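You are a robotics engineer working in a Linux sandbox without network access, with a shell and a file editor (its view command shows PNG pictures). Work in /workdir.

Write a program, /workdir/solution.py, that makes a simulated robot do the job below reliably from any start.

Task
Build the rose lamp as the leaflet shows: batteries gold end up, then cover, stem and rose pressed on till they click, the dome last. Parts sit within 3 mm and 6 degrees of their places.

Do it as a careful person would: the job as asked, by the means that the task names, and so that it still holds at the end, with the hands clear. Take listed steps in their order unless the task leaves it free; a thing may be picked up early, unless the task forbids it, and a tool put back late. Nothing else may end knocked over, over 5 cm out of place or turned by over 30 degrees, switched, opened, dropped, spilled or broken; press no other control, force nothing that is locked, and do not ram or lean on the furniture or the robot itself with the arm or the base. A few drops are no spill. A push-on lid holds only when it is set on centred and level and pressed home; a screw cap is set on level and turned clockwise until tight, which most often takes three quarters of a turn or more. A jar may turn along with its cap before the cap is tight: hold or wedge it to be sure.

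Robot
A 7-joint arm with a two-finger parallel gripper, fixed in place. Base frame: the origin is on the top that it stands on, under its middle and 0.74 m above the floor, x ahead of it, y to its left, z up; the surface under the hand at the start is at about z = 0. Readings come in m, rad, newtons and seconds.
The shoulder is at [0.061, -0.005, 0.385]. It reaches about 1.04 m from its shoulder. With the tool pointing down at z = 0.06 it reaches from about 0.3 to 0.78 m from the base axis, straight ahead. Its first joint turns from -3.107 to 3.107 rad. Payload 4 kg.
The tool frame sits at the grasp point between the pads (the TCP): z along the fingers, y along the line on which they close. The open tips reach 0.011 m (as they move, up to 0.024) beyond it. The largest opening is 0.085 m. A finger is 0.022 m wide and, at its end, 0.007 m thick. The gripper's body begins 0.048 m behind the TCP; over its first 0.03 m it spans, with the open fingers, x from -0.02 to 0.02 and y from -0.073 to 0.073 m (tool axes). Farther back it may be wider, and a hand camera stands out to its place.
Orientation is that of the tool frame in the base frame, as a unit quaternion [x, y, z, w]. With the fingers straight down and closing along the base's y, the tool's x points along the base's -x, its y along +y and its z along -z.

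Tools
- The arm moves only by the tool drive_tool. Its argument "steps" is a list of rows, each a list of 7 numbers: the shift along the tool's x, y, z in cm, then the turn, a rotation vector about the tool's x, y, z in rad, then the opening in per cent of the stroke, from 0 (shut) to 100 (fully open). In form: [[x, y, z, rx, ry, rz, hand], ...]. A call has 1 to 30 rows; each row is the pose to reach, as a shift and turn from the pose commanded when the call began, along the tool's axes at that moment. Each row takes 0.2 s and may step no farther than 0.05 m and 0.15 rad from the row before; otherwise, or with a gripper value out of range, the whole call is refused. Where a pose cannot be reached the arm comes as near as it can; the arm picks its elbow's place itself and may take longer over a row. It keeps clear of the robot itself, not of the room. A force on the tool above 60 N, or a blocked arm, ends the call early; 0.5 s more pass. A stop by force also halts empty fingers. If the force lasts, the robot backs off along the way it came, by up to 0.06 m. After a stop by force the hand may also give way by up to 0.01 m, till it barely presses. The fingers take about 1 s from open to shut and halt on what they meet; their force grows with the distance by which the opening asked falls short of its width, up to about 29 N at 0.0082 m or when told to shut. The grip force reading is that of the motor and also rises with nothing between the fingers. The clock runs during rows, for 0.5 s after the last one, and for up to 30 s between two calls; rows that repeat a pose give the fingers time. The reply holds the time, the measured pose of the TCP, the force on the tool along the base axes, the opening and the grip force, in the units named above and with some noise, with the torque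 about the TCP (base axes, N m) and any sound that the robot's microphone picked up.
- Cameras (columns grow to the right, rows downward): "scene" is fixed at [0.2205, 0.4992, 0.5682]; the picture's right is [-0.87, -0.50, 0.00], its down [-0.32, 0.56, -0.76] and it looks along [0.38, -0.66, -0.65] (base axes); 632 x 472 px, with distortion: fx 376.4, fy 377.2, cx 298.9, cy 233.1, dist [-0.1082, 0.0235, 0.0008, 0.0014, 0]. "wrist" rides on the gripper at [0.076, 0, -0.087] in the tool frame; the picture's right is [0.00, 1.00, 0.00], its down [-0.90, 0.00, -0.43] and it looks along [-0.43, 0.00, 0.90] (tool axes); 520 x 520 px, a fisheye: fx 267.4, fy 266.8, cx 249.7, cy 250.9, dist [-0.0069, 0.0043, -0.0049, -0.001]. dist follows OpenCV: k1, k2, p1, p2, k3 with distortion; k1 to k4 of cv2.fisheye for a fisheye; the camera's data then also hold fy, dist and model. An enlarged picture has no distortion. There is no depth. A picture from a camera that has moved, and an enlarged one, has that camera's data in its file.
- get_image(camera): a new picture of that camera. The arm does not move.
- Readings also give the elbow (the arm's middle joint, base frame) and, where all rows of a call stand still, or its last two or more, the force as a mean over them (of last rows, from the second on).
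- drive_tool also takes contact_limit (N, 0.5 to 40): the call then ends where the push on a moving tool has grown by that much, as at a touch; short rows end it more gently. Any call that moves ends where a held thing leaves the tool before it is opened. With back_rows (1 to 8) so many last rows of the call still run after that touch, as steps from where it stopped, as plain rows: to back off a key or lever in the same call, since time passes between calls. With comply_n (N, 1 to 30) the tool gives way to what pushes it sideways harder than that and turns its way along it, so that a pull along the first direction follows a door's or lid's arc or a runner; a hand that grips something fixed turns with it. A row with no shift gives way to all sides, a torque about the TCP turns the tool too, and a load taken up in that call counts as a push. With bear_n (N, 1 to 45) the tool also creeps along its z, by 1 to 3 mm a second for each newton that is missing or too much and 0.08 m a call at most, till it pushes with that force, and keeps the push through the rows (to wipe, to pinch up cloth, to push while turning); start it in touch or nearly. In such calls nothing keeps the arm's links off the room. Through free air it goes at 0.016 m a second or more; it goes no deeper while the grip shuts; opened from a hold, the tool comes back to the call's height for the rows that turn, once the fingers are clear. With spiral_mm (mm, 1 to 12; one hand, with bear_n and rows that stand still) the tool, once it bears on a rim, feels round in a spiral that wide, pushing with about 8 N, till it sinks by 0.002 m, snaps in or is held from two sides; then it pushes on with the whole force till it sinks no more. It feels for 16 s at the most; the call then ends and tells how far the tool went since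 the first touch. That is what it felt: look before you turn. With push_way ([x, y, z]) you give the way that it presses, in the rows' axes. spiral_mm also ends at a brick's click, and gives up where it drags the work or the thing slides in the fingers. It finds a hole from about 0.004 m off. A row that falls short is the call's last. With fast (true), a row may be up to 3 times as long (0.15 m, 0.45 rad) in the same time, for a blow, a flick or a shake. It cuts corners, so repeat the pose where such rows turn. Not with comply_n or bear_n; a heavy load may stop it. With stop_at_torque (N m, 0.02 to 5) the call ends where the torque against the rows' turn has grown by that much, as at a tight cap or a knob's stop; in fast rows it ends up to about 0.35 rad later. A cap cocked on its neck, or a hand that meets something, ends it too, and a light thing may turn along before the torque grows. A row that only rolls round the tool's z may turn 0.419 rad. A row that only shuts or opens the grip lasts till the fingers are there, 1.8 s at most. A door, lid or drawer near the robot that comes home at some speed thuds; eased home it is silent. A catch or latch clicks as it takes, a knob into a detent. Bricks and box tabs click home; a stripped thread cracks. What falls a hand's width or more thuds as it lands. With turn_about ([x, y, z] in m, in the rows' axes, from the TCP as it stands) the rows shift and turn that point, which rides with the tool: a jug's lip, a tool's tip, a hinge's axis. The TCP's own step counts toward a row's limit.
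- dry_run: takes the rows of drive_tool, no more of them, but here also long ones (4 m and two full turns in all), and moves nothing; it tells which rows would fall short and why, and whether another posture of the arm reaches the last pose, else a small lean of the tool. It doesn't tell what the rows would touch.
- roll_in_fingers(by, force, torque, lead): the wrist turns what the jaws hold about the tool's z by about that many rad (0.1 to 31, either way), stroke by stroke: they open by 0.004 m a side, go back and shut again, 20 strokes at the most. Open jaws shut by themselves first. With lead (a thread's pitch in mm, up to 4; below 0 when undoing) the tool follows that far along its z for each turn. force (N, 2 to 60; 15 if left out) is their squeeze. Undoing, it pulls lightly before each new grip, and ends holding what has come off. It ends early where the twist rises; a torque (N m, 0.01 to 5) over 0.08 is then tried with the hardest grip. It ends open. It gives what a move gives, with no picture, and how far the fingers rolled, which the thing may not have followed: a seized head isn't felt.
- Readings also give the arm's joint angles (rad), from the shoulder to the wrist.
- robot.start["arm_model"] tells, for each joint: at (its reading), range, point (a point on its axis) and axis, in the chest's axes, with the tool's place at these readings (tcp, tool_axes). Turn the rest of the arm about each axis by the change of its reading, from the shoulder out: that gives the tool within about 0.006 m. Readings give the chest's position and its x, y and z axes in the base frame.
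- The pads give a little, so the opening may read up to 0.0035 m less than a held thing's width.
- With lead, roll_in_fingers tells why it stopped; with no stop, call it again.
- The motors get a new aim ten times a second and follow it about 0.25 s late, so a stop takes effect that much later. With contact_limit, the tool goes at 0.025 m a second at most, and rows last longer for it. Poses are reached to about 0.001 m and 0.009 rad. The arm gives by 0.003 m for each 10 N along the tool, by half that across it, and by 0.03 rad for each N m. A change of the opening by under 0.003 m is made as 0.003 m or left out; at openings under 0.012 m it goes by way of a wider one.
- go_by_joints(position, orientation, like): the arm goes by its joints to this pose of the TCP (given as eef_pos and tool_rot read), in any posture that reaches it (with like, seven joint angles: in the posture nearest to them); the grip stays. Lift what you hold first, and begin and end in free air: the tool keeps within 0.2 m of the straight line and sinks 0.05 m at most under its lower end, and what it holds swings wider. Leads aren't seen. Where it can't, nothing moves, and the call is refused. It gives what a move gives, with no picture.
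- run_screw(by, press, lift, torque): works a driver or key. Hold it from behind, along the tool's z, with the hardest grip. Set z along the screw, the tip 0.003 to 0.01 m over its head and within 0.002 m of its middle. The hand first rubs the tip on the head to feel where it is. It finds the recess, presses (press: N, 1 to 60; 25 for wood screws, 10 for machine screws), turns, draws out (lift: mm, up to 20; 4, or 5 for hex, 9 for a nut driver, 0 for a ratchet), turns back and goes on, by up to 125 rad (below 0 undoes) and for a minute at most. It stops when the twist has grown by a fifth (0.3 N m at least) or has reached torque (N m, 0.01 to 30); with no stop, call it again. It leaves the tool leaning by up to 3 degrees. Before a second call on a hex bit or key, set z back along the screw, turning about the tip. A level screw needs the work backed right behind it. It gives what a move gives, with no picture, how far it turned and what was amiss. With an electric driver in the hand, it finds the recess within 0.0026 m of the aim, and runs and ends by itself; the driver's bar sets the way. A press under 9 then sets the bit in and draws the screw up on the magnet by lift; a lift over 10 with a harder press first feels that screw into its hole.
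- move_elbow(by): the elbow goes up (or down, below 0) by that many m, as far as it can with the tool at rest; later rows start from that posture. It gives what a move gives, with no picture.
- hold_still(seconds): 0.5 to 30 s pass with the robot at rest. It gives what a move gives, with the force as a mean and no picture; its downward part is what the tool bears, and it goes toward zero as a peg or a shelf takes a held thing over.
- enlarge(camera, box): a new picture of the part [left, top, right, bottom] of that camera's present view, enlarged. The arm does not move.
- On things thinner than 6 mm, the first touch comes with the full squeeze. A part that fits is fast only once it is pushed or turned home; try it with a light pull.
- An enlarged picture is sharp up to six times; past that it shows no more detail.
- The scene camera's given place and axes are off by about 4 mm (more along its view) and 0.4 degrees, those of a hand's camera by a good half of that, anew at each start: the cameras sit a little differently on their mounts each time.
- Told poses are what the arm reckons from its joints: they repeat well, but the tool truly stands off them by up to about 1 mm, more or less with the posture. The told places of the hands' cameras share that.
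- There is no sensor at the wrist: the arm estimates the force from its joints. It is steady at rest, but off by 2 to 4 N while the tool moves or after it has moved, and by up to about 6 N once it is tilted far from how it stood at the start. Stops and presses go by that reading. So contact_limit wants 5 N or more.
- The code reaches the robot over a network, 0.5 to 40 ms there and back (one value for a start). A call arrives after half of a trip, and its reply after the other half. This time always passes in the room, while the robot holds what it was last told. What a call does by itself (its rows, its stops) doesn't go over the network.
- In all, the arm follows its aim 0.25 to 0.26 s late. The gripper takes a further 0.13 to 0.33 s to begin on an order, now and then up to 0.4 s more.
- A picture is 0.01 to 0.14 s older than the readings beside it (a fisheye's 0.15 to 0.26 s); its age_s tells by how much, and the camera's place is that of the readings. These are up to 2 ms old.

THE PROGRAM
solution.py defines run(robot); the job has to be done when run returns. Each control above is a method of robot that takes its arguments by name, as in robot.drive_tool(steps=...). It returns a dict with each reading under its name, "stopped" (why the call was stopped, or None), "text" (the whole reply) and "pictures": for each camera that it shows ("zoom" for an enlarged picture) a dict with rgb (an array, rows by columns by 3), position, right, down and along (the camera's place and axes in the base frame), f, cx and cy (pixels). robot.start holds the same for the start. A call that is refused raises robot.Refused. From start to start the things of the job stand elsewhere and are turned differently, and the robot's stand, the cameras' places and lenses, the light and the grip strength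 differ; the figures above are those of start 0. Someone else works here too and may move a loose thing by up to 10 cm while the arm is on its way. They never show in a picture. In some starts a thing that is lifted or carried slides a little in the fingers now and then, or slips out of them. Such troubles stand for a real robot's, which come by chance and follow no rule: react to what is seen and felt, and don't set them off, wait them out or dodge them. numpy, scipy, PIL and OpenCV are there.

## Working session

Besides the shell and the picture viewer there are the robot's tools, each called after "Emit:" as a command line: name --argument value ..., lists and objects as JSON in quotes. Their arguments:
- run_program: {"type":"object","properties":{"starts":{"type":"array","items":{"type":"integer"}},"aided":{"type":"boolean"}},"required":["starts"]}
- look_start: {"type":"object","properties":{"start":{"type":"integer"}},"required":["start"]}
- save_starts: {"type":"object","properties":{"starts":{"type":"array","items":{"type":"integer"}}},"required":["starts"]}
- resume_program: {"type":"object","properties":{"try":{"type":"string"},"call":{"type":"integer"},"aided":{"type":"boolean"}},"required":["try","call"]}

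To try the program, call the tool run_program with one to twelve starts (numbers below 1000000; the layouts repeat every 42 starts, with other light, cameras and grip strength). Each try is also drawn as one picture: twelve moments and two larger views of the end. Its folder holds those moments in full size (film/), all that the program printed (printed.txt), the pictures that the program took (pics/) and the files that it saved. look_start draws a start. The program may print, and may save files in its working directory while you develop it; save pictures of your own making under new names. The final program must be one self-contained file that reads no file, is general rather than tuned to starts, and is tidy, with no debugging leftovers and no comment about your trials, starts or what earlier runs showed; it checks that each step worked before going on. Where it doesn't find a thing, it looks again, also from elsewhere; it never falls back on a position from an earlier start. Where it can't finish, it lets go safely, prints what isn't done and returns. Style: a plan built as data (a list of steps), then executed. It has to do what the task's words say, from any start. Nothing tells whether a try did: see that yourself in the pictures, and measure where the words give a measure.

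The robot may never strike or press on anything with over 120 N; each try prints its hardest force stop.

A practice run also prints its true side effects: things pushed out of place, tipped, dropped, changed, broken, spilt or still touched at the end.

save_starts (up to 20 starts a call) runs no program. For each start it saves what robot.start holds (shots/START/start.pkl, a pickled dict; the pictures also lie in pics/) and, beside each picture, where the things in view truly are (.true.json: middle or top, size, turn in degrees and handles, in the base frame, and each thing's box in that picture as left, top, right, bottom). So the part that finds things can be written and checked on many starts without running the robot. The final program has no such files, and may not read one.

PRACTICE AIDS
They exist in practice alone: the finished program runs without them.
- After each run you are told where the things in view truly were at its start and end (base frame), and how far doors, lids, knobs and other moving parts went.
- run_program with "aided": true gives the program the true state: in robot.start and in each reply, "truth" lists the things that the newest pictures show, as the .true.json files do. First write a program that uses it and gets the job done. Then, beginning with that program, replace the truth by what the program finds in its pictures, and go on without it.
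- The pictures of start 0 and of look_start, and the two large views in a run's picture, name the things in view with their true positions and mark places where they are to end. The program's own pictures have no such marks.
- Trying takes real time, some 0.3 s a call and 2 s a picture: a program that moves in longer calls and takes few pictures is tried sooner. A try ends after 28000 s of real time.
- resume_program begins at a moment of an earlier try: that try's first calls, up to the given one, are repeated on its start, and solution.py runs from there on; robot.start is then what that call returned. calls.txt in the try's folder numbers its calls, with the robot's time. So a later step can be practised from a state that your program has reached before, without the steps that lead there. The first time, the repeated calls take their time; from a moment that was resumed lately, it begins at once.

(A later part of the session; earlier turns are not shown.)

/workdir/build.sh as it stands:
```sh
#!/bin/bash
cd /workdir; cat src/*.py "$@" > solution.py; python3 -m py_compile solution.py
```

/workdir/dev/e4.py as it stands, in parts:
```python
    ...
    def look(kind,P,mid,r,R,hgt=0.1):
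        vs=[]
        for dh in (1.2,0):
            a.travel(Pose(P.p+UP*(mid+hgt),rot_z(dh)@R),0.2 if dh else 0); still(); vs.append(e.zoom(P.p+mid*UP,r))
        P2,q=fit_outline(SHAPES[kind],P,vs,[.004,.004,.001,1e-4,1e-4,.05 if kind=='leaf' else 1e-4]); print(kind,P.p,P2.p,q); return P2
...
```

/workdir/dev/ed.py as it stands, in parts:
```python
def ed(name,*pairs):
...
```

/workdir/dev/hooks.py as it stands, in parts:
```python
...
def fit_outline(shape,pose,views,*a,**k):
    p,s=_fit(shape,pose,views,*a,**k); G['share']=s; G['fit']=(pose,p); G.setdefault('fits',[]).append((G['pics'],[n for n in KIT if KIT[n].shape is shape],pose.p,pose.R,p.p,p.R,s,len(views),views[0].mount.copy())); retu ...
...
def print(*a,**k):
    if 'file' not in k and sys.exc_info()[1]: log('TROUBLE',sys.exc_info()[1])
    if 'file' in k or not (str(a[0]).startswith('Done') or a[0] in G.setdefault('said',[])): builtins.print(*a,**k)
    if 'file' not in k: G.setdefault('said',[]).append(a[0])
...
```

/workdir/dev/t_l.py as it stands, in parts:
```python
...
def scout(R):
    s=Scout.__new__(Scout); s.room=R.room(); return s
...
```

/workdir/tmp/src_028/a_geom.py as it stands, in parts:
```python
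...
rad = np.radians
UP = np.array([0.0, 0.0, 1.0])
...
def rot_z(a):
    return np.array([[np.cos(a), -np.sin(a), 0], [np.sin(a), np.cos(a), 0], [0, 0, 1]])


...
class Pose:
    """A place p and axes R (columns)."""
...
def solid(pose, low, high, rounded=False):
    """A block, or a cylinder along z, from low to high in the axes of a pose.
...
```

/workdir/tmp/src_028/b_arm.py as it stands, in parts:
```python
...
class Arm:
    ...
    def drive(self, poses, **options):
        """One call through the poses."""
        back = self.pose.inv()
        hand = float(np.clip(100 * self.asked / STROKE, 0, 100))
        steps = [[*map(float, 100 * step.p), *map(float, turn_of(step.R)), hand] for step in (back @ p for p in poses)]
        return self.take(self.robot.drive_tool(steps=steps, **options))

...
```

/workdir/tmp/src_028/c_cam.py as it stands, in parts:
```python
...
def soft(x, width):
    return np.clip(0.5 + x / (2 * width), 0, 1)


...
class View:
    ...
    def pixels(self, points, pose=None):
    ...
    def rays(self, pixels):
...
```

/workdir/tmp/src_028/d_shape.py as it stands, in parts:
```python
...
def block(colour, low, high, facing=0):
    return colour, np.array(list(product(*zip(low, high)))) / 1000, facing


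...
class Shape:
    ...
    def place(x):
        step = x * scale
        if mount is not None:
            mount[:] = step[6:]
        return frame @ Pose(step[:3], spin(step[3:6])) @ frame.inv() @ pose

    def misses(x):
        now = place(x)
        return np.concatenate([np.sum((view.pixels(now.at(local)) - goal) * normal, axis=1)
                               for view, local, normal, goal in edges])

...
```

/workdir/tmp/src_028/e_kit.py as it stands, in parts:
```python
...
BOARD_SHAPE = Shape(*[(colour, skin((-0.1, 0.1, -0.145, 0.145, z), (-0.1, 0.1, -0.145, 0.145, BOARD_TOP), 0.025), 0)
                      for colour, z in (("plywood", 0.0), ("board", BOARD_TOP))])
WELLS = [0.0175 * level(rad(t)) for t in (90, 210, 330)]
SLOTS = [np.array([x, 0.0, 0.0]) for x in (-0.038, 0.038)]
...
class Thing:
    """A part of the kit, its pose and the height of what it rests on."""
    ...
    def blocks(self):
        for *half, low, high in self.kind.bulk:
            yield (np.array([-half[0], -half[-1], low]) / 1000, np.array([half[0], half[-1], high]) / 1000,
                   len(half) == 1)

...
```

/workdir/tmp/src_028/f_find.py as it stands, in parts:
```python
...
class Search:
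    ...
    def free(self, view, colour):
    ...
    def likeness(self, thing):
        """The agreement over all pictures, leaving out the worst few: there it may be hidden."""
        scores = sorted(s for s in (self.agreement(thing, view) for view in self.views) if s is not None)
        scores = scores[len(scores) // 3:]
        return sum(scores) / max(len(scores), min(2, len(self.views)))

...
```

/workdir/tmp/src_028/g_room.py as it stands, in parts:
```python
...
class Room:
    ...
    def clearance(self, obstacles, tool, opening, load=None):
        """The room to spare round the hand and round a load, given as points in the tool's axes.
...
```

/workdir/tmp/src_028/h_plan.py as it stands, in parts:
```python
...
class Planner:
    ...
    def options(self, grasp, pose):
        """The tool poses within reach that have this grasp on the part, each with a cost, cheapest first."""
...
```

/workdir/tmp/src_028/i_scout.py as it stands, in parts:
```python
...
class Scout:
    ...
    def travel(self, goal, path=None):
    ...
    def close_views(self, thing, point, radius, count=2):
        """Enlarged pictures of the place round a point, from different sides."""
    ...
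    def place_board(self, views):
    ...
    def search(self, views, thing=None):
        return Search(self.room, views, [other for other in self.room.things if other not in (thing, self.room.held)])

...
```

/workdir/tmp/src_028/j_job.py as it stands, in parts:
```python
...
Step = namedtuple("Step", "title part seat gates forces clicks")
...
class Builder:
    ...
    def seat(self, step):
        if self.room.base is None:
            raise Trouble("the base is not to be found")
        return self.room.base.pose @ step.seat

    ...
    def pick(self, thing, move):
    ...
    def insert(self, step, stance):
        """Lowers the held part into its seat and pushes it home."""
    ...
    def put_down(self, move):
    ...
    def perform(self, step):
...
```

```bash
cd /workdir; awk -F'[[ ]' '($2>=298 && $2<=410) || ($2>=585 && $2<=930)' runs/029_start101/log.txt | sed 's/drive_tool //' | cut -c1-170
```

```text
[298 p68 493/565s] DROPPED cover at [253.3 370.1 103.5]
[298 p68 493/565s] TROUBLE dropped
[305 p70 503/576s]   board 2 share 0.76 moved [ 0.2  0.7 -0. ] rot [ 0.  -0.   0.3]
[313 p72 514/589s]   measure dome True floor 0.0 share 0.54 err[ 0.2  0.6 -0.5] tilt 0/0 yaw 0/-120.0 
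[325 p76 529/618s]   found 6 ['cover[256 368  53]'] missing []
[335 p78 548/663s]   measure cover True floor 0.034 share 0.58 err[ 1.2  0.7 -0. ] tilt 14/14 yaw -1/-69.0 
[335 p78 548/664s]   pick cover w60 c0.1 lean 4 roll -0 ease 0.32 op 76 to [236.5 338.5  34. ]
[346 p79 570/678s]   picked: last look share 0.60 moved [ 0.  -0.1 -0. ] rot [-0.  0. -0.] op 60.5 g 38.7
[346 p79 570/678s]   insert c0.1 lean 10 roll 0 ease 0.35 op 76
[353 p80 580/690s]    hold share 0.17 best 0.61 moved [-1.9  0.1  6.5] rot [ 0.1 -2.4  0. ] err[ 1.   0.7 -0.2] tilt 3/4 yaw 142/75.0
[353 p80 580/690s]    DRIFT cover [-0.  -0.2  6.4] -4
[355 p81 581/693s] TROUBLE the cover has slid in the fingers
[356 p81 583/694s]   insert c0.1 lean 12 roll 0 ease 0.38 op 76
[367 p82 602/712s]    hold share 0.20 best 0.63 moved [-4.3 -0.5  3. ] rot [ 0.1 -0.5  0. ] err[ 1.1 -0.3  0.2] tilt 0/0 yaw -129/165.0
[367 p82 602/712s]    DRIFT cover [-5.9  0.5  9.9] 3
[369 p83 603/714s] TROUBLE the cover has slid in the fingers
[370 p83 605/715s]   insert c0.1 lean 13 roll 0 ease 0.41 op 76
[383 p84 625/733s]    hold share 0.18 best 0.67 moved [-4.8  0.4  0.5] rot [-0.1  0.2 -0. ] err[-0.1  0.2 -0. ] tilt 0/0 yaw 134/68.0
[383 p84 625/733s]    DRIFT cover [-10.   -0.3  10. ] 3
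[385 p85 626/736s] TROUBLE the cover has slid in the fingers
[386 p85 628/737s]   insert c0.1 lean 13 roll 0 ease 0.41 op 76
[397 p86 646/752s]    hold share 0.20 best 0.57 moved [ 2.8 -0.3  0.4] rot [0.  0.2 0. ] err[ 0.3 -0.1  0. ] tilt 0/0 yaw -126/168.0
[397 p86 646/752s]    DRIFT cover [-7.5 -0.1 10.2] 3
[399 p87 647/755s]    base share 0.84 moved [ 0.7 -0.1  0. ] rot [-0.   0.  -0.7] err[ 0.9 -0.   0. ] tilt 0/0 yaw 70/71.0
[402 p88 650/761s]    hold share 0.21 best 0.53 moved [ 0.1 -0.1 -0.6] rot [ 0.1 -0.3  0. ] err[0.3 0.3 0.1] tilt 0/0 yaw -126/168.0
[402 p88 650/761s]    DRIFT cover [-6.9 -0.  10.2] 3
[404 p89 652/764s]    base share 0.84 moved [ 0.1 -0.1  0. ] rot [-0.   0.   0.1] err[ 0.9 -0.1  0. ] tilt 0/0 yaw 70/71.0
[409 p90 657/771s]    hold share 0.22 best 0.57 moved [-2.9 -0.3  2.3] rot [ 0.1 -1.5  0. ] err[-0.2  1.7 -3.4] tilt 2/0 yaw -126/168.0
[409 p90 657/771s]    DRIFT cover [-7.1 -0.2  9.6] 3
[585 p126 959/1112s] DROPPED leaf at [256.5 389.7 199.2]
[585 p126 959/1112s] TROUBLE dropped
[592 p128 967/1119s]   board 2 share 0.73 moved [ 0.   0.2 -0. ] rot [0. 0. 0.]
[604 p132 982/1141s]   found 6 ['leaf[260 429   2]'] missing []
[610 p134 993/1151s]   measure leaf True floor 0.018 share 0.70 err[ 0.3 -0.   0. ] tilt 0/0 yaw 89/-90.0 
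[610 p134 993/1151s]   pick leaf w2 c0.2 lean 20 roll -0 ease 0.58 op 18 to [223.7 302.5  22. ]
[621 p135 1011/1160s]   picked: last look share 0.67 moved [-0.   0.1  0. ] rot [-0.   0.   0.4] op 2.0 g 33.0
[621 p135 1011/1160s]   insert c0.2 lean 20 roll 0 ease 0.39 op 18
[626 p136 1019/1167s]    hold share 0.59 best 0.59 moved [-0.8  0.3 -0. ] rot [-0.3 -0.4 -0.1] err[ 0.3  0.3 -0.2] tilt 0/0 yaw 71/-109.0
[628 p137 1020/1169s]    base share 0.76 moved [-0.  -0.5  0. ] rot [0.  0.  0.2] err[ 0.4 -0.2  0. ] tilt 0/0 yaw 71/71.0
[631 p138 1023/1172s]    hold share 0.35 best 0.48 moved [ 0.2  0.  -0. ] rot [ 0.   0.1 -0. ] err[-0.4  0.6 -0. ] tilt 0/0 yaw 70/-110.0
[633 p139 1024/1174s]    base share 0.76 moved [-0.2 -0.2  0. ] rot [-0.   0.  -0.1] err[ 0.1 -0.4  0. ] tilt 0/0 yaw 70/71.0
[638 p139 1030/1178s]       {'contact_limit': 9} p [228.5 299.8 110.4] F [-1.2, 0.4, -1.2] op 2.0  touch 
[639 p139 1048/1193s]       {'bear_n': 9, 'spiral_mm': 4} p [228.5 300.3  99.8] F [-4.0, -3.6, 4.8] op 2.0  
[640 p139 1051/1195s]       {'bear_n': 9} p [228.6 300.3  99.7] F [-4.8, -4.1, 9.0] op 2.0  
[640 p139 1051/1195s]   inserted False left [ 0.4  0.3 -0. ] F [-4.8, -4.1, 9.0]
[654 p142 1072/1211s]   seated 1.2 0.2 1.0 shares 0.46 0.38 err[ 1.3 -0.8  0.2] tilt 1/0 yaw 69/-110.0
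[654 p142 1072/1211s] STEP push leaf 2 into its slot
[660 p144 1080/1218s]   board 2 share 0.84 moved [ 0.5 -0.6 -0. ] rot [-0.   0.  -0.3]
[666 p146 1090/1230s]   measure rose True floor 0.0 share 0.27 err[0.3 0.2 0. ] tilt 0/0 yaw 0/-107.0 
[678 p150 1120/1265s]   measure leaf True floor 0.0 share 0.71 err[-0.1  0.1 -0.2] tilt 67/68 yaw 72/-90.0 
[678 p150 1120/1266s]   pick leaf w40 c1.3 lean 37 roll 6 ease 0.11 op 56 to [249.7 372.1  22. ]
[697 p151 1152/1278s]   picked: last look share 0.65 moved [ 0.4 -0.3 -0. ] rot [-0.   0.   0.4] op 39.2 g 39.2
[697 p151 1152/1278s]   insert c0.3 lean 30 roll -0 ease 0.76 op 56
[704 p152 1164/1288s]    hold share 0.48 best 0.51 moved [0.5 0.3 1.3] rot [-0.4  0.8  0.2] err[-1.2 -1.9 -0.5] tilt 1/5 yaw -109/70.0
[704 p152 1164/1288s]    DRIFT leaf [1.7 0.3 0.4] -5
[706 p153 1165/1290s]    base share 0.73 moved [-0.1  0.8 -0. ] rot [ 0.  -0.  -2.6] err[-0.1  0.7  0. ] tilt 0/0 yaw 68/68.0
[709 p154 1168/1293s]    hold share 0.32 best 0.42 moved [ 0.2 -0.4  0.3] rot [ 0.3 -0.4 -0.1] err[-0.  -1.5 -0.6] tilt 1/4 yaw -112/68.0
[709 p154 1168/1293s]    DRIFT leaf [ 1.6 -0.7  0.3] -3
[711 p155 1170/1295s]    base share 0.74 moved [ 0.  -0.2  0. ] rot [ 0.  -0.  -0.2] err[-0.   0.6  0. ] tilt 0/0 yaw 68/68.0
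[717 p155 1177/1298s]       {'contact_limit': 5} p [259.4 390.   96.7] F [1.1, -0.3, -1.6] op 39.2  touch 
[723 p155 1185/1302s]       {'contact_limit': 5} p [258.9 389.8  96.8] F [0.0, -2.3, -1.5] op 39.2  touch 
[729 p155 1193/1306s]       {'contact_limit': 5} p [259.3 391.2  96.7] F [0.8, -1.7, -2.1] op 39.2  touch 
[733 p155 1198/1308s]       {'contact_limit': 5} p [258.7 389.1  96.9] F [0.6, 0.0, -0.6] op 39.2  touch 
[739 p155 1205/1312s]       {'contact_limit': 5} p [259.4 392.   96.8] F [-0.3, -0.2, -0.6] op 39.2  touch 
[745 p155 1213/1315s]       {'contact_limit': 5} p [258.6 388.4  96.6] F [-0.6, 0.0, -1.0] op 39.2  touch 
[751 p155 1220/1319s]       {'contact_limit': 5} p [260.4 391.8  96.6] F [-1.5, -0.2, -2.0] op 39.2  touch 
[757 p155 1228/1322s]       {'contact_limit': 5} p [257.3 386.9  95.7] F [-1.7, -0.3, -2.4] op 39.2  touch 
[763 p155 1235/1326s]       {'contact_limit': 5} p [259.7 392.7  96.9] F [0.0, -2.1, -0.5] op 39.2  touch 
[769 p155 1242/1329s]       {'contact_limit': 5} p [257.5 387.1  96. ] F [-0.5, -1.1, -1.7] op 39.2  touch 
[772 p155 1247/1331s]       {'contact_limit': 5} p [260.5 393.4  96.8] F [0.8, -1.0, -0.7] op 39.2  touch 
[773 p155 1248/1332s] TROUBLE the leaf's tab does not find the slot
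[776 p155 1252/1333s]   insert c0.3 lean 30 roll -0 ease 0.74 op 56
[779 p156 1254/1337s]    hold share 0.51 best 0.55 moved [-0.3  0.6 -0.2] rot [-0.3  0.4  0.1] err[-0.4 -1.7 -0.2] tilt 0/4 yaw -112/67.0
[779 p156 1254/1337s]    DRIFT leaf [ 1.3 -0.1  1. ] -3
[781 p157 1255/1338s]    base share 0.74 moved [-0. -0.  0.] rot [ 0. -0. -0.] err[-0.1 -0.4  0. ] tilt 0/0 yaw 68/68.0
[784 p158 1259/1341s]    hold share 0.34 best 0.44 moved [-0.5 -0.4  0.1] rot [ 0.2 -0.3 -0.1] err[-0.9 -1.7 -0.5] tilt 0/4 yaw -112/67.0
[784 p158 1259/1341s]    DRIFT leaf [1.1 0.2 0.5] -3
[786 p159 1260/1343s]    base share 0.73 moved [ 0.   0.4 -0. ] rot [ 0. -0.  0.] err[-0.1 -0.2  0. ] tilt 0/0 yaw 68/68.0
[795 p159 1270/1347s]       {'contact_limit': 5} p [258.8 391.7  96.7] F [-0.9, -0.7, -1.7] op 39.2  touch 
[798 p159 1274/1349s]       {'contact_limit': 5} p [258.7 390.5  96.8] F [-0.5, -1.4, 0.0] op 38.7  touch 
[804 p159 1282/1353s]       {'contact_limit': 5} p [259.7 391.3  96.7] F [-2.0, 0.7, -0.4] op 38.7  touch 
[810 p159 1289/1356s]       {'contact_limit': 5} p [258.4 389.9  96.7] F [-0.7, -0.5, -0.5] op 38.7  touch 
[816 p159 1296/1359s]       {'contact_limit': 5} p [259.5 392.7  96.6] F [0.7, -0.4, -0.2] op 38.7  touch 
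[819 p159 1300/1361s]       {'contact_limit': 5} p [258.5 389.8  96.7] F [-0.3, -1.3, -1.3] op 38.7  touch 
[825 p159 1308/1364s]       {'contact_limit': 5} p [260.2 393.4  96.9] F [0.6, -0.7, -1.6] op 38.7  touch 
[831 p159 1315/1368s]       {'contact_limit': 5} p [258.  388.3  96.7] F [-0.2, -1.2, -2.0] op 38.7  touch 
[837 p159 1323/1371s]       {'contact_limit': 5} p [260.  394.4  96.6] F [0.0, -1.1, -2.0] op 38.7  touch 
[843 p159 1330/1374s]       {'contact_limit': 5} p [256.8 387.7  95.6] F [-0.7, -1.5, -0.9] op 38.7  touch 
[849 p159 1337/1377s]       {'contact_limit': 5} p [260.1 394.   96.7] F [-0.6, -1.2, -0.3] op 38.7  touch 
[850 p159 1338/1378s] TROUBLE the leaf's tab does not find the slot
[853 p159 1342/1379s]   insert c0.3 lean 30 roll -0 ease 0.74 op 56
[856 p160 1344/1383s]    hold share 0.51 best 0.55 moved [0.5 0.3 0. ] rot [-0.2  0.4  0.1] err[-0.7 -1.7 -0.7] tilt 1/5 yaw -112/67.0
[856 p160 1344/1383s]    DRIFT leaf [1.2 0.1 0.1] -5
[858 p161 1345/1385s]    base share 0.75 moved [ 0.4  0.  -0. ] rot [ 0. -0. -0.] err[ 0.3 -0.2  0. ] tilt 0/0 yaw 68/68.0
[861 p162 1348/1388s]    hold share 0.28 best 0.46 moved [ 0.4 -0.4 -0.5] rot [ 0.2 -0.6 -0.1] err[-0.1 -0.4 -0.6] tilt 1/4 yaw -112/67.0
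[861 p162 1348/1388s]    DRIFT leaf [ 0.8 -0.   0.6] -3
[863 p163 1350/1390s]    base share 0.75 moved [-0.4 -0.1  0. ] rot [ 0. -0. -0.] err[-0.  -0.2  0. ] tilt 0/0 yaw 68/68.0
[872 p163 1360/1394s]       {'contact_limit': 5} p [258.6 390.   96.7] F [0.5, -0.2, -1.5] op 38.7  touch 
[877 p163 1366/1397s]       {'contact_limit': 5} p [258.5 389.5  96.6] F [-0.5, -1.7, -1.3] op 38.7  touch 
[883 p163 1373/1401s]       {'contact_limit': 5} p [258.4 390.7  96.8] F [-2.1, -0.7, -1.4] op 38.7  touch 
[889 p163 1381/1404s]       {'contact_limit': 5} p [258.3 387.9  96.5] F [-0.9, 0.2, -2.1] op 38.7  touch 
[895 p163 1388/1407s]       {'contact_limit': 5} p [259.8 391.   96.6] F [-0.2, -0.9, -1.2] op 38.7  touch 
[901 p163 1396/1410s]       {'contact_limit': 5} p [257.1 387.1  95.6] F [-0.2, -2.1, -1.8] op 38.7  touch 
[904 p163 1400/1412s]       {'contact_limit': 5} p [259.4 392.   96.6] F [1.4, -0.8, -0.3] op 38.7  touch 
[910 p163 1408/1416s]       {'contact_limit': 5} p [257.1 387.3  95.4] F [-0.6, -0.9, 0.0] op 38.7  touch 
[916 p163 1415/1419s]       {'contact_limit': 5} p [260.6 392.5  96.6] F [-0.7, -1.1, -1.3] op 38.7  touch 
[922 p163 1425/1423s]       {'contact_limit': 5} p [256.9 387.   89.2] F [-0.9, 0.8, -2.2] op 38.7  touch 
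[923 p163 1427/1425s]       {'bear_n': 9} p [257.2 387.4  84.8] F [0.0, 1.6, 7.9] op 38.7  
[923 p163 1427/1425s]   inserted False left [-1.5 -2.3 -0. ] F [0.0, 1.6, 7.9]
```

```bash
cd /workdir; cat dev/ed.py; cat > tmp/unused.py <<'E'
import ast,re,collections
src=open('/workdir/tmp/plain.py').read(); t=ast.parse(src)
names=collections.Counter()
for n in ast.walk(t):
    if isinstance(n,ast.Name) and isinstance(n.ctx,ast.Load): names[n.id]+=1
    if isinstance(n,ast.Attribute) and isinstance(n.ctx,ast.Load): names[n.attr]+=1
for n in ast.walk(t):
    if isinstance(n,(ast.FunctionDef,ast.ClassDef)) and not names[n.name] and not n.name.startswith('__'): print('unused def',n.name)
    if isinstance(n,ast.Name) and isinstance(n.ctx,ast.Store) and not names[n.id] and n.id!='_': print('unused var',n.id,n.lineno)
    if isinstance(n,ast.Attribute) and isinstance(n.ctx,ast.Store) and not names[n.attr]: print('unused attr',n.attr,n.lineno)
    if isinstance(n,(ast.Import,ast.ImportFrom)):
        for a in n.names:
            if not names[a.asname or a.name]: print('unused import',a.name)
top={n.name for n in t.body if isinstance(n,(ast.FunctionDef,ast.ClassDef))}|{x.id for n in t.body if isinstance(n,ast.Assign) for y in n.targets for x in ast.walk(y) if isinstance(x,ast.Name)}
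for f in ast.walk(t):
    if isinstance(f,ast.FunctionDef):
        loads={n.id for n in ast.walk(f) if isinstance(n,ast.Name) and isinstance(n.ctx,ast.Load)}
        stores={n.id for n in ast.walk(f) if isinstance(n,ast.Name) and isinstance(n.ctx,ast.Store)}|{a.arg for a in f.args.args}
        u=stores-loads-{'_','self'}
        if u: print(f.name,'unused local',u)
        if stores&top: print(f.name,'shadows',stores&top)
        if not ast.get_docstring(f) and f.end_lineno-f.lineno>8: print('no doc',f.name,f.end_lineno-f.lineno)
E
cat src/*.py > tmp/plain.py; python3 tmp/unused.py; for c in green red gold navy brown grey hole dark board paper table; do echo $c $(grep -c "\"$c\"" tmp/plain.py); done
```

```text
def ed(name,*pairs):
    import glob
    p=glob.glob(f'/workdir/src/{name}_*.py')[0] if len(name)==1 else name; s=open(p).read()
    for a,b in zip(pairs[::2],pairs[1::2]):
        if isinstance(a,tuple):
            i=s.index(a[0]); j=s.index(a[1],i) if a[1] else len(s); s=s[:i]+b+s[j:]
        else:
            assert s.count(a)==1,(s.count(a),a); s=s.replace(a,b)
    open(p,'w').write(s)
unused def run
fit_outline shadows {'spread'}
no doc run 13
no doc __init__ 13
no doc pixels 12
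no doc rays 9
radius shadows {'block'}
solids shadows {'block'}
no doc free 10
no doc travel 13
no doc pick 31
no doc put_down 12
no doc perform 26
green 12
red 3
gold 8
navy 3
brown 3
grey 2
hole 5
dark 3
board 3
paper 2
table 2
```

```bash
cd /workdir; cp -r src tmp/src_029; cat > tmp/e.py <<'E'
import sys; sys.path.insert(0,'/workdir/dev')
from ed import ed
ed('c',
'''    "navy": lambda a, b, v: (soft(0.43 + 1.2 * np.maximum(b - 0.03, 0) - v, 0.07) * soft(b + 0.16, 0.06) * soft(0.2 - a, 0.05)
                             * soft(a + 1.5 * b + 0.15, 0.1)),''',
'''    "navy": lambda a, b, v: (soft(0.43 + 1.2 * np.maximum(b - 0.03, 0) - v, 0.07) * soft(b + 0.16, 0.06)
                             * soft(0.2 - a, 0.05) * soft(a + 1.5 * b + 0.15, 0.1)),''',
'''    "table": lambda a, b, v: soft(a - b - 0.26, 0.04) * soft(b + 0.42, 0.05) * soft(0.24 - a, 0.04) * soft(v - 0.35, 0.1),''',
'''    "table": lambda a, b, v: (soft(a - b - 0.26, 0.04) * soft(b + 0.42, 0.05) * soft(0.24 - a, 0.04)
                              * soft(v - 0.35, 0.1)),''',
'''    def pixels(self, points, pose=None):
''','''    def pixels(self, points, pose=None):
        """Where points lie in the picture."""
''',
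'''    def rays(self, pixels):
''','''    def rays(self, pixels):
        """The directions, in the base frame, in which pixels look."""
''')
ed('d','now, edges, strength, spread = place(x)','now, edges, strength, scatter = place(x)',
'spread += [max','scatter += [max',
'strength, spread = np.array(strength), np.array(spread)','strength, scatter = np.array(strength), np.array(scatter)',
'miss = misses(x) / spread','miss = misses(x) / scatter',
'(misses(x + 1e-3 * e) / spread - miss)','(misses(x + 1e-3 * e) / scatter - miss)')
ed('e','max(max(block[:-2]) for block in self.kind.bulk)','max(max(piece[:-2]) for piece in self.kind.bulk)',
'[solid(self.pose, *block) for block in self.blocks()]','[solid(self.pose, *piece) for piece in self.blocks()]')
ed('f','''                    yaws = np.arange(12) * np.pi / 6 if tilt % 180 else [0] if name != "leaf" else np.arange(8) * np.pi / 8
                    turned = [rot_z(yaw) @ R for yaw in yaws]
''','''                    yaws = np.arange(0, 360, 30) if tilt % 180 else np.arange(0, 180, 22.5) if name == "leaf" else [0]
                    turned = [rot_z(yaw) @ R for yaw in rad(yaws)]
''',
'''    def free(self, view, colour):
''','''    def free(self, view, colour):
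        """The pixels in which a colour is not accounted for."""
''')
ed('g','''            if across and all(self.clearance(obstacles, pose, opening, load) > 0.012 for pose in up[1:][-1:] + across[::-1]):
''','''            if across and all(self.clearance(obstacles, pose, opening, load) > 0.012
                              for pose in up[1:][-1:] + across[::-1]):
''')
ed('h','''                    options.append((lean ** 2 + 2 * abs(roll[k]) + 2 * max(0, 0.3 - ease) + 0.15 * max(0, 1 - ease), tool))
''','''                    cost = lean ** 2 + 2 * abs(roll[k]) + 2 * max(0, 0.3 - ease) + 0.15 * max(0, 1 - ease)
                    options.append((cost, tool))
''',
'''"""The two tool poses between which the shut fingertips, resting on the part, draw it out. None if they can't."""''',
'''"""The two tool poses between which the shut fingertips, resting on the part, draw it out, or None."""''')
ed('i','''            pose, share = fit_outline(BOARD_SHAPE, pose, views, [0.005, 0.005, 1e-5, 1e-5, 1e-5, 0.03], blockers=blockers)
''','''            pose, share = fit_outline(BOARD_SHAPE, pose, views, leeway, blockers=blockers)
''',
'''    def place_board(self, views):
        room = self.room
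''','''    def place_board(self, views):
        """Corrects the board's pose by its outline, and looks for it anew where that doesn't fit."""
        room, leeway = self.room, [0.005, 0.005, 1e-5, 1e-5, 1e-5, 0.03]
''',
'''        holes = [hole for hole in holes if all(np.linalg.norm((hole[0] - thing.seat.p)[:2]) > 0.005 for thing in fitted)]
''','''        holes = [hole for hole in holes
                 if all(np.linalg.norm((hole[0] - thing.seat.p)[:2]) > 0.005 for thing in fitted)]
''',
'''        scores = np.array([sum(search.likeness(Thing(thing.name, pose @ thing.seat)) for thing in shown) for pose in poses])
''','''        scores = np.array([sum(search.likeness(Thing(thing.name, pose @ thing.seat)) for thing in shown)
                           for pose in poses])
''',
'''    def travel(self, goal, path=None):
''','''    def travel(self, goal, path=None):
        """Takes the tool to a pose by a clear way, and checks that it got there."""
''')
ed('j','''    *[Step("stand battery %d in its well, gold end up" % (k + 1), "battery", Pose(well + 0.006 * UP), (0.034,), (7,), False)
      for k, well in enumerate(WELLS)],''',
'''    *[Step("put battery %d in, gold end up" % k, "battery", Pose(well + 0.006 * UP), (0.034,), (7,), False)
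      for k, well in enumerate(WELLS, 1)],''',
'''    *[Step("push leaf %d into its slot" % (k + 1), "leaf", Pose(slot + 0.022 * UP), (0.012,), (9, 12), False)
      for k, slot in enumerate(SLOTS)],''',
'''    *[Step("push leaf %d into its slot" % k, "leaf", Pose(slot + 0.022 * UP), (0.012,), (9, 12), False)
      for k, slot in enumerate(SLOTS, 1)],''',
'''        views = scout.close_views(thing, thing.middle if thing.kind.sockets else thing.centre, thing.radius + 0.015, count)
''','''        point = thing.middle if thing.kind.sockets else thing.centre
        views = scout.close_views(thing, point, thing.radius + 0.015, count)
''',
'''    def pick(self, thing, move):
''','''    def pick(self, thing, move):
        """Takes a last look at a part from just above it, grips it, checks the grip and lifts it."""
''',
'''    def put_down(self, move):
''','''    def put_down(self, move):
        """Puts the held part on the table or, if it is a leaf, back into the board."""
''',
'''    def perform(self, step):
''','''    def perform(self, step):
        """Works at one step, trying again after mishaps, till its part is seen or heard to be in place."""
''')
E
python3 tmp/e.py; awk 'length>120 {print FILENAME": "FNR": "length}' src/*.py; cat src/*.py > tmp/plain.py; python3 tmp/unused.py; ./build.sh dev/hooks.py
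```

```text
unused def run
no doc run 13
no doc __init__ 13
```

Emit:
run_program --starts '[85,86,87,88,89,90,91,92,93,94,95,96]' --aided true

```text
start 85: the program ran to its end; ended at 996 s after 631 calls; force stops 0; side effects: none; picture: runs/030_start85/film.png
truly, at the start (base frame, m): lamp base middle [0.342, 0.183, 0.02], turned -21.0 degrees; battery middle [0.509, 0.471, 0.025], turned 132.0 degrees; battery middle [0.503, 0.342, 0.029], turned -137.0 degrees; battery middle [0.463, 0.304, 0.029], turned -137.0 degrees; leaf pick middle [0.639, 0.276, 0.042], turned -137.0 degrees; leaf pick middle [0.595, 0.235, 0.042], turned -137.0 degrees; lamp dome middle [0.36, -0.036, 0.072], turned 57.0 degrees; battery cover middle [0.609, 0.153, 0.037], turned -137.0 degrees; light stem middle [0.514, 0.256, 0.029], turned -137.0 degrees; lamp rose middle [0.679, 0.352, 0.02], turned -141.0 degrees; rose lamp leaflet middle [0.693, 0.007, 0.133], turned -135.0 degrees; lamp parts board middle [0.574, 0.257, 0.009], turned -137.0 degrees
truly, at the end (base frame, m): lamp base middle [0.342, 0.183, 0.02], turned -21.0 degrees; leaf pick middle [0.378, 0.169, 0.058], turned 159.0 degrees; leaf pick middle [0.306, 0.197, 0.058], turned -21.0 degrees; lamp dome middle [0.343, 0.184, 0.099], turned 86.0 degrees; battery cover middle [0.342, 0.183, 0.053], turned -141.0 degrees; light stem middle [0.342, 0.184, 0.082], turned -134.0 degrees; lamp rose middle [0.342, 0.184, 0.113], turned 104.0 degrees; lamp parts board middle [0.574, 0.257, 0.009], turned -137.0 degrees; rose lamp leaflet middle [0.693, 0.007, 0.133], turned -135.0 degrees

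start 86: the program ran to its end; ended at 976 s after 595 calls; force stops 0; side effects: none; picture: runs/030_start86/film.png
truly, at the start (base frame, m): lamp base middle [0.488, 0.075, 0.02], turned 148.0 degrees; battery middle [0.636, 0.383, 0.025], turned -24.0 degrees; battery middle [0.516, 0.362, 0.025], turned 16.0 degrees; battery middle [0.708, 0.346, 0.025], turned 110.0 degrees; leaf pick middle [0.711, 0.216, 0.042], turned -135.0 degrees; leaf pick middle [0.668, 0.173, 0.042], turned -135.0 degrees; lamp dome middle [0.434, -0.127, 0.072], turned -106.0 degrees; battery cover middle [0.686, 0.092, 0.037], turned -135.0 degrees; light stem middle [0.587, 0.191, 0.029], turned -135.0 degrees; lamp rose middle [0.749, 0.166, 0.038], turned -130.0 degrees; rose lamp leaflet middle [0.763, -0.064, 0.133], turned -135.0 degrees
truly, at the end (base frame, m): lamp base middle [0.489, 0.075, 0.02], turned 147.0 degrees; leaf pick middle [0.521, 0.054, 0.058], turned 148.0 degrees; leaf pick middle [0.457, 0.096, 0.058], turned 148.0 degrees; lamp dome middle [0.49, 0.075, 0.099], turned -76.0 degrees; battery cover middle [0.489, 0.075, 0.053], turned 131.0 degrees; light stem middle [0.489, 0.075, 0.082], turned -139.0 degrees; lamp rose middle [0.489, 0.075, 0.113], turned 79.0 degrees; lamp parts board middle [0.647, 0.194, 0.009], turned -135.0 degrees; rose lamp leaflet middle [0.763, -0.064, 0.133], turned -135.0 degrees

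start 87: the program ran to its end; ended at 1054 s after 644 calls; force stops 0; side effects: none; picture: runs/030_start87/film.png
truly, at the start (base frame, m): lamp base middle [0.463, 0.155, 0.02], turned -140.0 degrees; battery middle [0.57, 0.433, 0.025], turned 169.0 degrees; battery middle [0.482, 0.438, 0.025], turned -138.0 degrees; battery middle [0.72, 0.371, 0.025], turned 76.0 degrees; leaf pick middle [0.711, 0.286, 0.042], turned -135.0 degrees; leaf pick middle [0.668, 0.244, 0.042], turned -135.0 degrees; lamp dome middle [0.342, -0.043, 0.072], turned -155.0 degrees; battery cover middle [0.686, 0.162, 0.037], turned -135.0 degrees; light stem middle [0.789, 0.316, 0.006], turned 127.0 degrees; lamp rose middle [0.626, 0.21, 0.038], turned 70.0 degrees
truly, at the end (base frame, m): lamp base middle [0.464, 0.156, 0.02], turned -141.0 degrees; leaf pick middle [0.434, 0.132, 0.058], turned 38.0 degrees; leaf pick middle [0.494, 0.18, 0.058], turned 39.0 degrees; lamp dome middle [0.464, 0.157, 0.099], turned -133.0 degrees; battery cover middle [0.464, 0.156, 0.053], turned 133.0 degrees; light stem middle [0.464, 0.156, 0.082], turned -29.0 degrees; lamp rose middle [0.464, 0.156, 0.113], turned 11.0 degrees; lamp parts board middle [0.647, 0.265, 0.009], turned -135.0 degrees; rose lamp leaflet middle [0.75, -0.01, 0.133], turned -135.0 degrees

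start 88: the program ran to its end; ended at 1151 s after 691 calls; force stops 0; side effects: none; picture: runs/030_start88/film.png
truly, at the start (base frame, m): lamp base middle [0.348, -0.142, 0.02], turned -5.0 degrees; battery middle [0.593, -0.013, 0.025], turned 165.0 degrees; battery middle [0.644, -0.039, 0.025], turned -40.0 degrees; battery middle [0.707, -0.136, 0.025], turned -10.0 degrees; leaf pick middle [0.605, -0.3, 0.042], turned -180.0 degrees; leaf pick middle [0.545, -0.3, 0.042], turned 180.0 degrees; lamp dome middle [0.182, -0.286, 0.072], turned -164.0 degrees; battery cover middle [0.5, -0.37, 0.037], turned 180.0 degrees; light stem middle [0.675, -0.237, 0.006], turned 94.0 degrees; lamp rose middle [0.589, -0.375, 0.038], turned 135.0 degrees; rose lamp leaflet middle [0.45, -0.533, 0.133], turned -179.0 degrees; lamp parts board middle [0.545, -0.27, 0.009], turned -180.0 degrees
truly, at the end (base frame, m): lamp base middle [0.301, -0.059, 0.02], turned -1.0 degrees; leaf pick middle [0.339, -0.06, 0.058], turned -1.0 degrees; leaf pick middle [0.262, -0.059, 0.058], turned 179.0 degrees; lamp dome middle [0.301, -0.059, 0.099], turned -103.0 degrees; battery cover middle [0.301, -0.059, 0.053], turned 134.0 degrees; light stem middle [0.301, -0.059, 0.082], turned 17.0 degrees; lamp rose middle [0.302, -0.059, 0.114], turned -46.0 degrees; lamp parts board middle [0.545, -0.27, 0.009], turned -180.0 degrees

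start 89: the program ran to its end; ended at 1178 s after 722 calls; force stops 0; side effects: none; picture: runs/030_start89/film.png
truly, at the start (base frame, m): lamp base middle [0.342, -0.125, 0.02], turned 48.0 degrees; battery middle [0.776, -0.102, 0.025], turned -161.0 degrees; battery middle [0.704, -0.084, 0.025], turned 58.0 degrees; battery middle [0.628, -0.117, 0.025], turned -89.0 degrees; leaf pick middle [0.705, -0.3, 0.042], turned 180.0 degrees; leaf pick middle [0.645, -0.3, 0.042], turned 180.0 degrees; lamp dome middle [0.31, -0.339, 0.072], turned 177.0 degrees; battery cover middle [0.6, -0.37, 0.037], turned 180.0 degrees; light stem middle [0.6, -0.23, 0.029], turned 180.0 degrees; lamp rose middle [0.778, -0.323, 0.02], turned 17.0 degrees; rose lamp leaflet middle [0.535, -0.532, 0.133], turned 179.0 degrees
truly, at the end (base frame, m): lamp base middle [0.344, -0.124, 0.02], turned 47.0 degrees; leaf pick middle [0.37, -0.096, 0.058], turned 46.0 degrees; leaf pick middle [0.318, -0.152, 0.058], turned 47.0 degrees; lamp dome middle [0.345, -0.124, 0.099], turned -158.0 degrees; battery cover middle [0.344, -0.124, 0.053], turned -70.0 degrees; light stem middle [0.344, -0.124, 0.082], turned 130.0 degrees; lamp rose middle [0.344, -0.124, 0.113], turned -132.0 degrees; lamp parts board middle [0.646, -0.27, 0.009], turned -180.0 degrees
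put battery 1 in, gold end up: the battery has slid in the fingers
push leaf 1 into its slot: the part slipped out of the fingers
push leaf 2 into its slot: the leaf does not go in
push leaf 2 into its slot: the leaf touched down early

start 90: the program ran to its end; ended at 1051 s after 644 calls; force stops 0; side effects: none; picture: runs/030_start90/film.png
truly, at the start (base frame, m): lamp base middle [0.383, 0.169, 0.02], turned -13.0 degrees; battery middle [0.505, 0.424, 0.025], turned 17.0 degrees; battery middle [0.653, 0.447, 0.025], turned 87.0 degrees; battery middle [0.812, 0.329, 0.025], turned -24.0 degrees; leaf pick middle [0.705, 0.276, 0.042], turned -135.0 degrees; leaf pick middle [0.662, 0.234, 0.042], turned -135.0 degrees; lamp dome middle [0.43, -0.076, 0.072], turned 127.0 degrees; battery cover middle [0.68, 0.152, 0.037], turned -135.0 degrees; light stem middle [0.581, 0.251, 0.029], turned -135.0 degrees; lamp rose middle [0.672, 0.329, 0.038], turned -148.0 degrees; rose lamp leaflet middle [0.773, 0.016, 0.133], turned -136.0 degrees
truly, at the end (base frame, m): lamp base middle [0.31, 0.163, 0.02], turned -13.0 degrees; leaf pick middle [0.348, 0.154, 0.058], turned 166.0 degrees; leaf pick middle [0.273, 0.172, 0.058], turned 167.0 degrees; lamp dome middle [0.309, 0.163, 0.099], turned 170.0 degrees; battery cover middle [0.31, 0.163, 0.053], turned -21.0 degrees; light stem middle [0.31, 0.163, 0.082], turned -160.0 degrees; lamp rose middle [0.31, 0.163, 0.113], turned -5.0 degrees; lamp parts board middle [0.641, 0.255, 0.009], turned -135.0 degrees

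start 91: the program ran to its end; ended at 1498 s after 880 calls; force stops 0; side effects: none; picture: runs/030_start91/film.png
truly, at the start (base frame, m): lamp base middle [0.216, 0.285, 0.02], turned 172.0 degrees; battery middle [0.166, 0.644, 0.025], turned 55.0 degrees; battery middle [0.231, 0.671, 0.025], turned 102.0 degrees; battery middle [0.313, 0.703, 0.025], turned 10.0 degrees; leaf pick middle [0.35, 0.605, 0.042], turned -90.0 degrees; leaf pick middle [0.35, 0.545, 0.042], turned -90.0 degrees; lamp dome middle [0.374, 0.214, 0.072], turned 90.0 degrees; battery cover middle [0.42, 0.5, 0.037], turned -90.0 degrees; light stem middle [0.421, 0.672, 0.006], turned 166.0 degrees; lamp rose middle [0.303, 0.497, 0.038], turned 4.0 degrees; lamp parts board middle [0.32, 0.545, 0.009], turned -90.0 degrees
truly, at the end (base frame, m): lamp base middle [0.218, 0.286, 0.02], turned 172.0 degrees; leaf pick middle [0.256, 0.281, 0.058], turned 171.0 degrees; leaf pick middle [0.18, 0.291, 0.058], turned -8.0 degrees; lamp dome middle [0.217, 0.286, 0.099], turned 114.0 degrees; battery cover middle [0.218, 0.286, 0.053], turned -149.0 degrees; lamp rose middle [0.218, 0.286, 0.113], turned 31.0 degrees; lamp parts board middle [0.32, 0.545, 0.009], turned -90.0 degrees; rose lamp leaflet middle [0.578, 0.472, 0.133], turned -90.0 degrees
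press the stem on: a part is no longer where it was

start 92: the program ran to its end; ended at 951 s after 625 calls; force stops 0; side effects: none; picture: runs/030_start92/film.png
truly, at the start (base frame, m): lamp base middle [0.335, 0.173, 0.02], turned 4.0 degrees; battery middle [0.599, 0.414, 0.025], turned 151.0 degrees; battery middle [0.412, 0.43, 0.025], turned -96.0 degrees; battery middle [0.447, 0.352, 0.025], turned 88.0 degrees; leaf pick middle [0.64, 0.286, 0.042], turned -135.0 degrees; leaf pick middle [0.598, 0.244, 0.042], turned -135.0 degrees; lamp dome middle [0.401, -0.036, 0.072], turned -125.0 degrees; battery cover middle [0.615, 0.163, 0.037], turned -135.0 degrees; light stem middle [0.516, 0.262, 0.029], turned -135.0 degrees; lamp rose middle [0.574, 0.467, 0.02], turned -168.0 degrees; rose lamp leaflet middle [0.693, 0.007, 0.133], turned -135.0 degrees
truly, at the end (base frame, m): lamp base middle [0.335, 0.173, 0.02], turned 4.0 degrees; leaf pick middle [0.373, 0.176, 0.058], turned -176.0 degrees; leaf pick middle [0.297, 0.171, 0.058], turned 4.0 degrees; lamp dome middle [0.335, 0.174, 0.099], turned -92.0 degrees; battery cover middle [0.335, 0.173, 0.053], turned -88.0 degrees; light stem middle [0.335, 0.173, 0.082], turned -133.0 degrees; lamp rose middle [0.337, 0.174, 0.114], turned -61.0 degrees; lamp parts board middle [0.576, 0.265, 0.009], turned -135.0 degrees; rose lamp leaflet middle [0.693, 0.007, 0.133], turned -135.0 degrees

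start 93: the program ran to its end; ended at 1043 s after 651 calls; force stops 0; side effects: none; picture: runs/030_start93/film.png
truly, at the start (base frame, m): lamp base middle [0.485, 0.123, 0.02], turned 41.0 degrees; battery middle [0.557, 0.462, 0.025], turned 34.0 degrees; battery middle [0.631, 0.46, 0.025], turned 106.0 degrees; battery middle [0.518, 0.355, 0.025], turned -102.0 degrees; leaf pick middle [0.711, 0.286, 0.042], turned -135.0 degrees; leaf pick middle [0.668, 0.244, 0.042], turned -135.0 degrees; lamp dome middle [0.377, -0.034, 0.072], turned -155.0 degrees; battery cover middle [0.686, 0.163, 0.037], turned -135.0 degrees; light stem middle [0.723, 0.396, 0.006], turned 96.0 degrees; lamp rose middle [0.771, 0.325, 0.02], turned -47.0 degrees; lamp parts board middle [0.647, 0.265, 0.009], turned -135.0 degrees; rose lamp leaflet middle [0.763, 0.007, 0.133], turned -135.0 degrees
truly, at the end (base frame, m): lamp base middle [0.485, 0.123, 0.02], turned 41.0 degrees; leaf pick middle [0.514, 0.149, 0.058], turned 42.0 degrees; leaf pick middle [0.456, 0.098, 0.058], turned 42.0 degrees; lamp dome middle [0.484, 0.123, 0.099], turned -139.0 degrees; battery cover middle [0.485, 0.123, 0.053], turned -33.0 degrees; light stem middle [0.485, 0.123, 0.082], turned 111.0 degrees; lamp rose middle [0.485, 0.123, 0.113], turned 179.0 degrees; lamp parts board middle [0.647, 0.265, 0.009], turned -135.0 degrees; rose lamp leaflet middle [0.763, 0.007, 0.133], turned -135.0 degrees
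put battery 2 in, gold end up: the battery has slid in the fingers

start 94: the program ran to its end; ended at 1061 s after 667 calls; force stops 0; side effects: none; picture: runs/030_start94/film.png
truly, at the start (base frame, m): lamp base middle [0.378, -0.044, 0.02], turned -19.0 degrees; battery middle [0.785, -0.035, 0.025], turned 120.0 degrees; battery middle [0.686, 0.046, 0.025], turned 3.0 degrees; battery middle [0.595, -0.06, 0.029], turned -180.0 degrees; leaf pick middle [0.705, -0.2, 0.042], turned -180.0 degrees; leaf pick middle [0.645, -0.2, 0.042], turned -180.0 degrees; lamp dome middle [0.311, -0.212, 0.072], turned -167.0 degrees; battery cover middle [0.6, -0.27, 0.037], turned -180.0 degrees; light stem middle [0.777, -0.255, 0.006], turned -153.0 degrees; lamp rose middle [0.801, -0.111, 0.02], turned 173.0 degrees; lamp parts board middle [0.645, -0.17, 0.009], turned -180.0 degrees
truly, at the end (base frame, m): lamp base middle [0.378, -0.044, 0.02], turned -19.0 degrees; leaf pick middle [0.342, -0.031, 0.058], turned 161.0 degrees; leaf pick middle [0.415, -0.056, 0.058], turned 160.0 degrees; lamp dome middle [0.378, -0.043, 0.099], turned -132.0 degrees; battery cover middle [0.378, -0.044, 0.053], turned -106.0 degrees; light stem middle [0.378, -0.044, 0.082], turned 54.0 degrees; lamp rose middle [0.378, -0.044, 0.113], turned 16.0 degrees; lamp parts board middle [0.645, -0.17, 0.009], turned -180.0 degrees; rose lamp leaflet middle [0.558, -0.427, 0.133], turned 180.0 degrees

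start 95: the program ran to its end; ended at 1109 s after 703 calls; force stops 0; side effects: none; picture: runs/030_start95/film.png
truly, at the start (base frame, m): lamp base middle [0.277, 0.111, 0.02], turned 92.0 degrees; battery middle [0.443, 0.493, 0.025], turned -120.0 degrees; battery middle [0.58, 0.362, 0.025], turned 137.0 degrees; battery middle [0.428, 0.272, 0.029], turned -135.0 degrees; leaf pick middle [0.605, 0.251, 0.042], turned -135.0 degrees; leaf pick middle [0.562, 0.208, 0.042], turned -135.0 degrees; lamp dome middle [0.315, -0.113, 0.072], turned -24.0 degrees; battery cover middle [0.58, 0.127, 0.037], turned -135.0 degrees; light stem middle [0.481, 0.226, 0.029], turned -135.0 degrees; lamp rose middle [0.659, 0.204, 0.038], turned -140.0 degrees; lamp parts board middle [0.541, 0.23, 0.009], turned -135.0 degrees; rose lamp leaflet middle [0.657, -0.028, 0.133], turned -135.0 degrees
truly, at the end (base frame, m): lamp base middle [0.277, 0.111, 0.02], turned 92.0 degrees; leaf pick middle [0.276, 0.15, 0.058], turned -88.0 degrees; leaf pick middle [0.279, 0.072, 0.058], turned -88.0 degrees; lamp dome middle [0.277, 0.11, 0.099], turned -31.0 degrees; battery cover middle [0.277, 0.111, 0.053], turned -168.0 degrees; light stem middle [0.277, 0.111, 0.082], turned -134.0 degrees; lamp rose middle [0.277, 0.111, 0.113], turned 142.0 degrees; lamp parts board middle [0.541, 0.23, 0.009], turned -135.0 degrees; rose lamp leaflet middle [0.657, -0.028, 0.133], turned -135.0 degrees
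set the dome over it all: a part is no longer where it was

start 96: the program ran to its end; ended at 1121 s after 687 calls; force stops 0; side effects: none; picture: runs/030_start96/film.png
truly, at the start (base frame, m): lamp base middle [0.44, 0.153, 0.02], turned -51.0 degrees; battery middle [0.698, 0.409, 0.025], turned 100.0 degrees; battery middle [0.493, 0.427, 0.025], turned -116.0 degrees; battery middle [0.534, 0.307, 0.029], turned -135.0 degrees; leaf pick middle [0.711, 0.286, 0.042], turned -135.0 degrees; leaf pick middle [0.668, 0.244, 0.042], turned -135.0 degrees; lamp dome middle [0.424, -0.095, 0.072], turned 170.0 degrees; battery cover middle [0.686, 0.162, 0.037], turned -135.0 degrees; light stem middle [0.791, 0.31, 0.006], turned -46.0 degrees; lamp rose middle [0.677, 0.348, 0.038], turned -131.0 degrees
truly, at the end (base frame, m): lamp base middle [0.44, 0.153, 0.02], turned -51.0 degrees; leaf pick middle [0.464, 0.123, 0.058], turned 129.0 degrees; leaf pick middle [0.416, 0.183, 0.058], turned 129.0 degrees; lamp dome middle [0.44, 0.153, 0.099], turned -153.0 degrees; battery cover middle [0.44, 0.153, 0.053], turned -29.0 degrees; light stem middle [0.44, 0.153, 0.082], turned -75.0 degrees; lamp rose middle [0.44, 0.153, 0.113], turned 80.0 degrees; lamp parts board middle [0.647, 0.265, 0.009], turned -135.0 degrees; rose lamp leaflet middle [0.763, 0.007, 0.133], turned -135.0 degrees
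```

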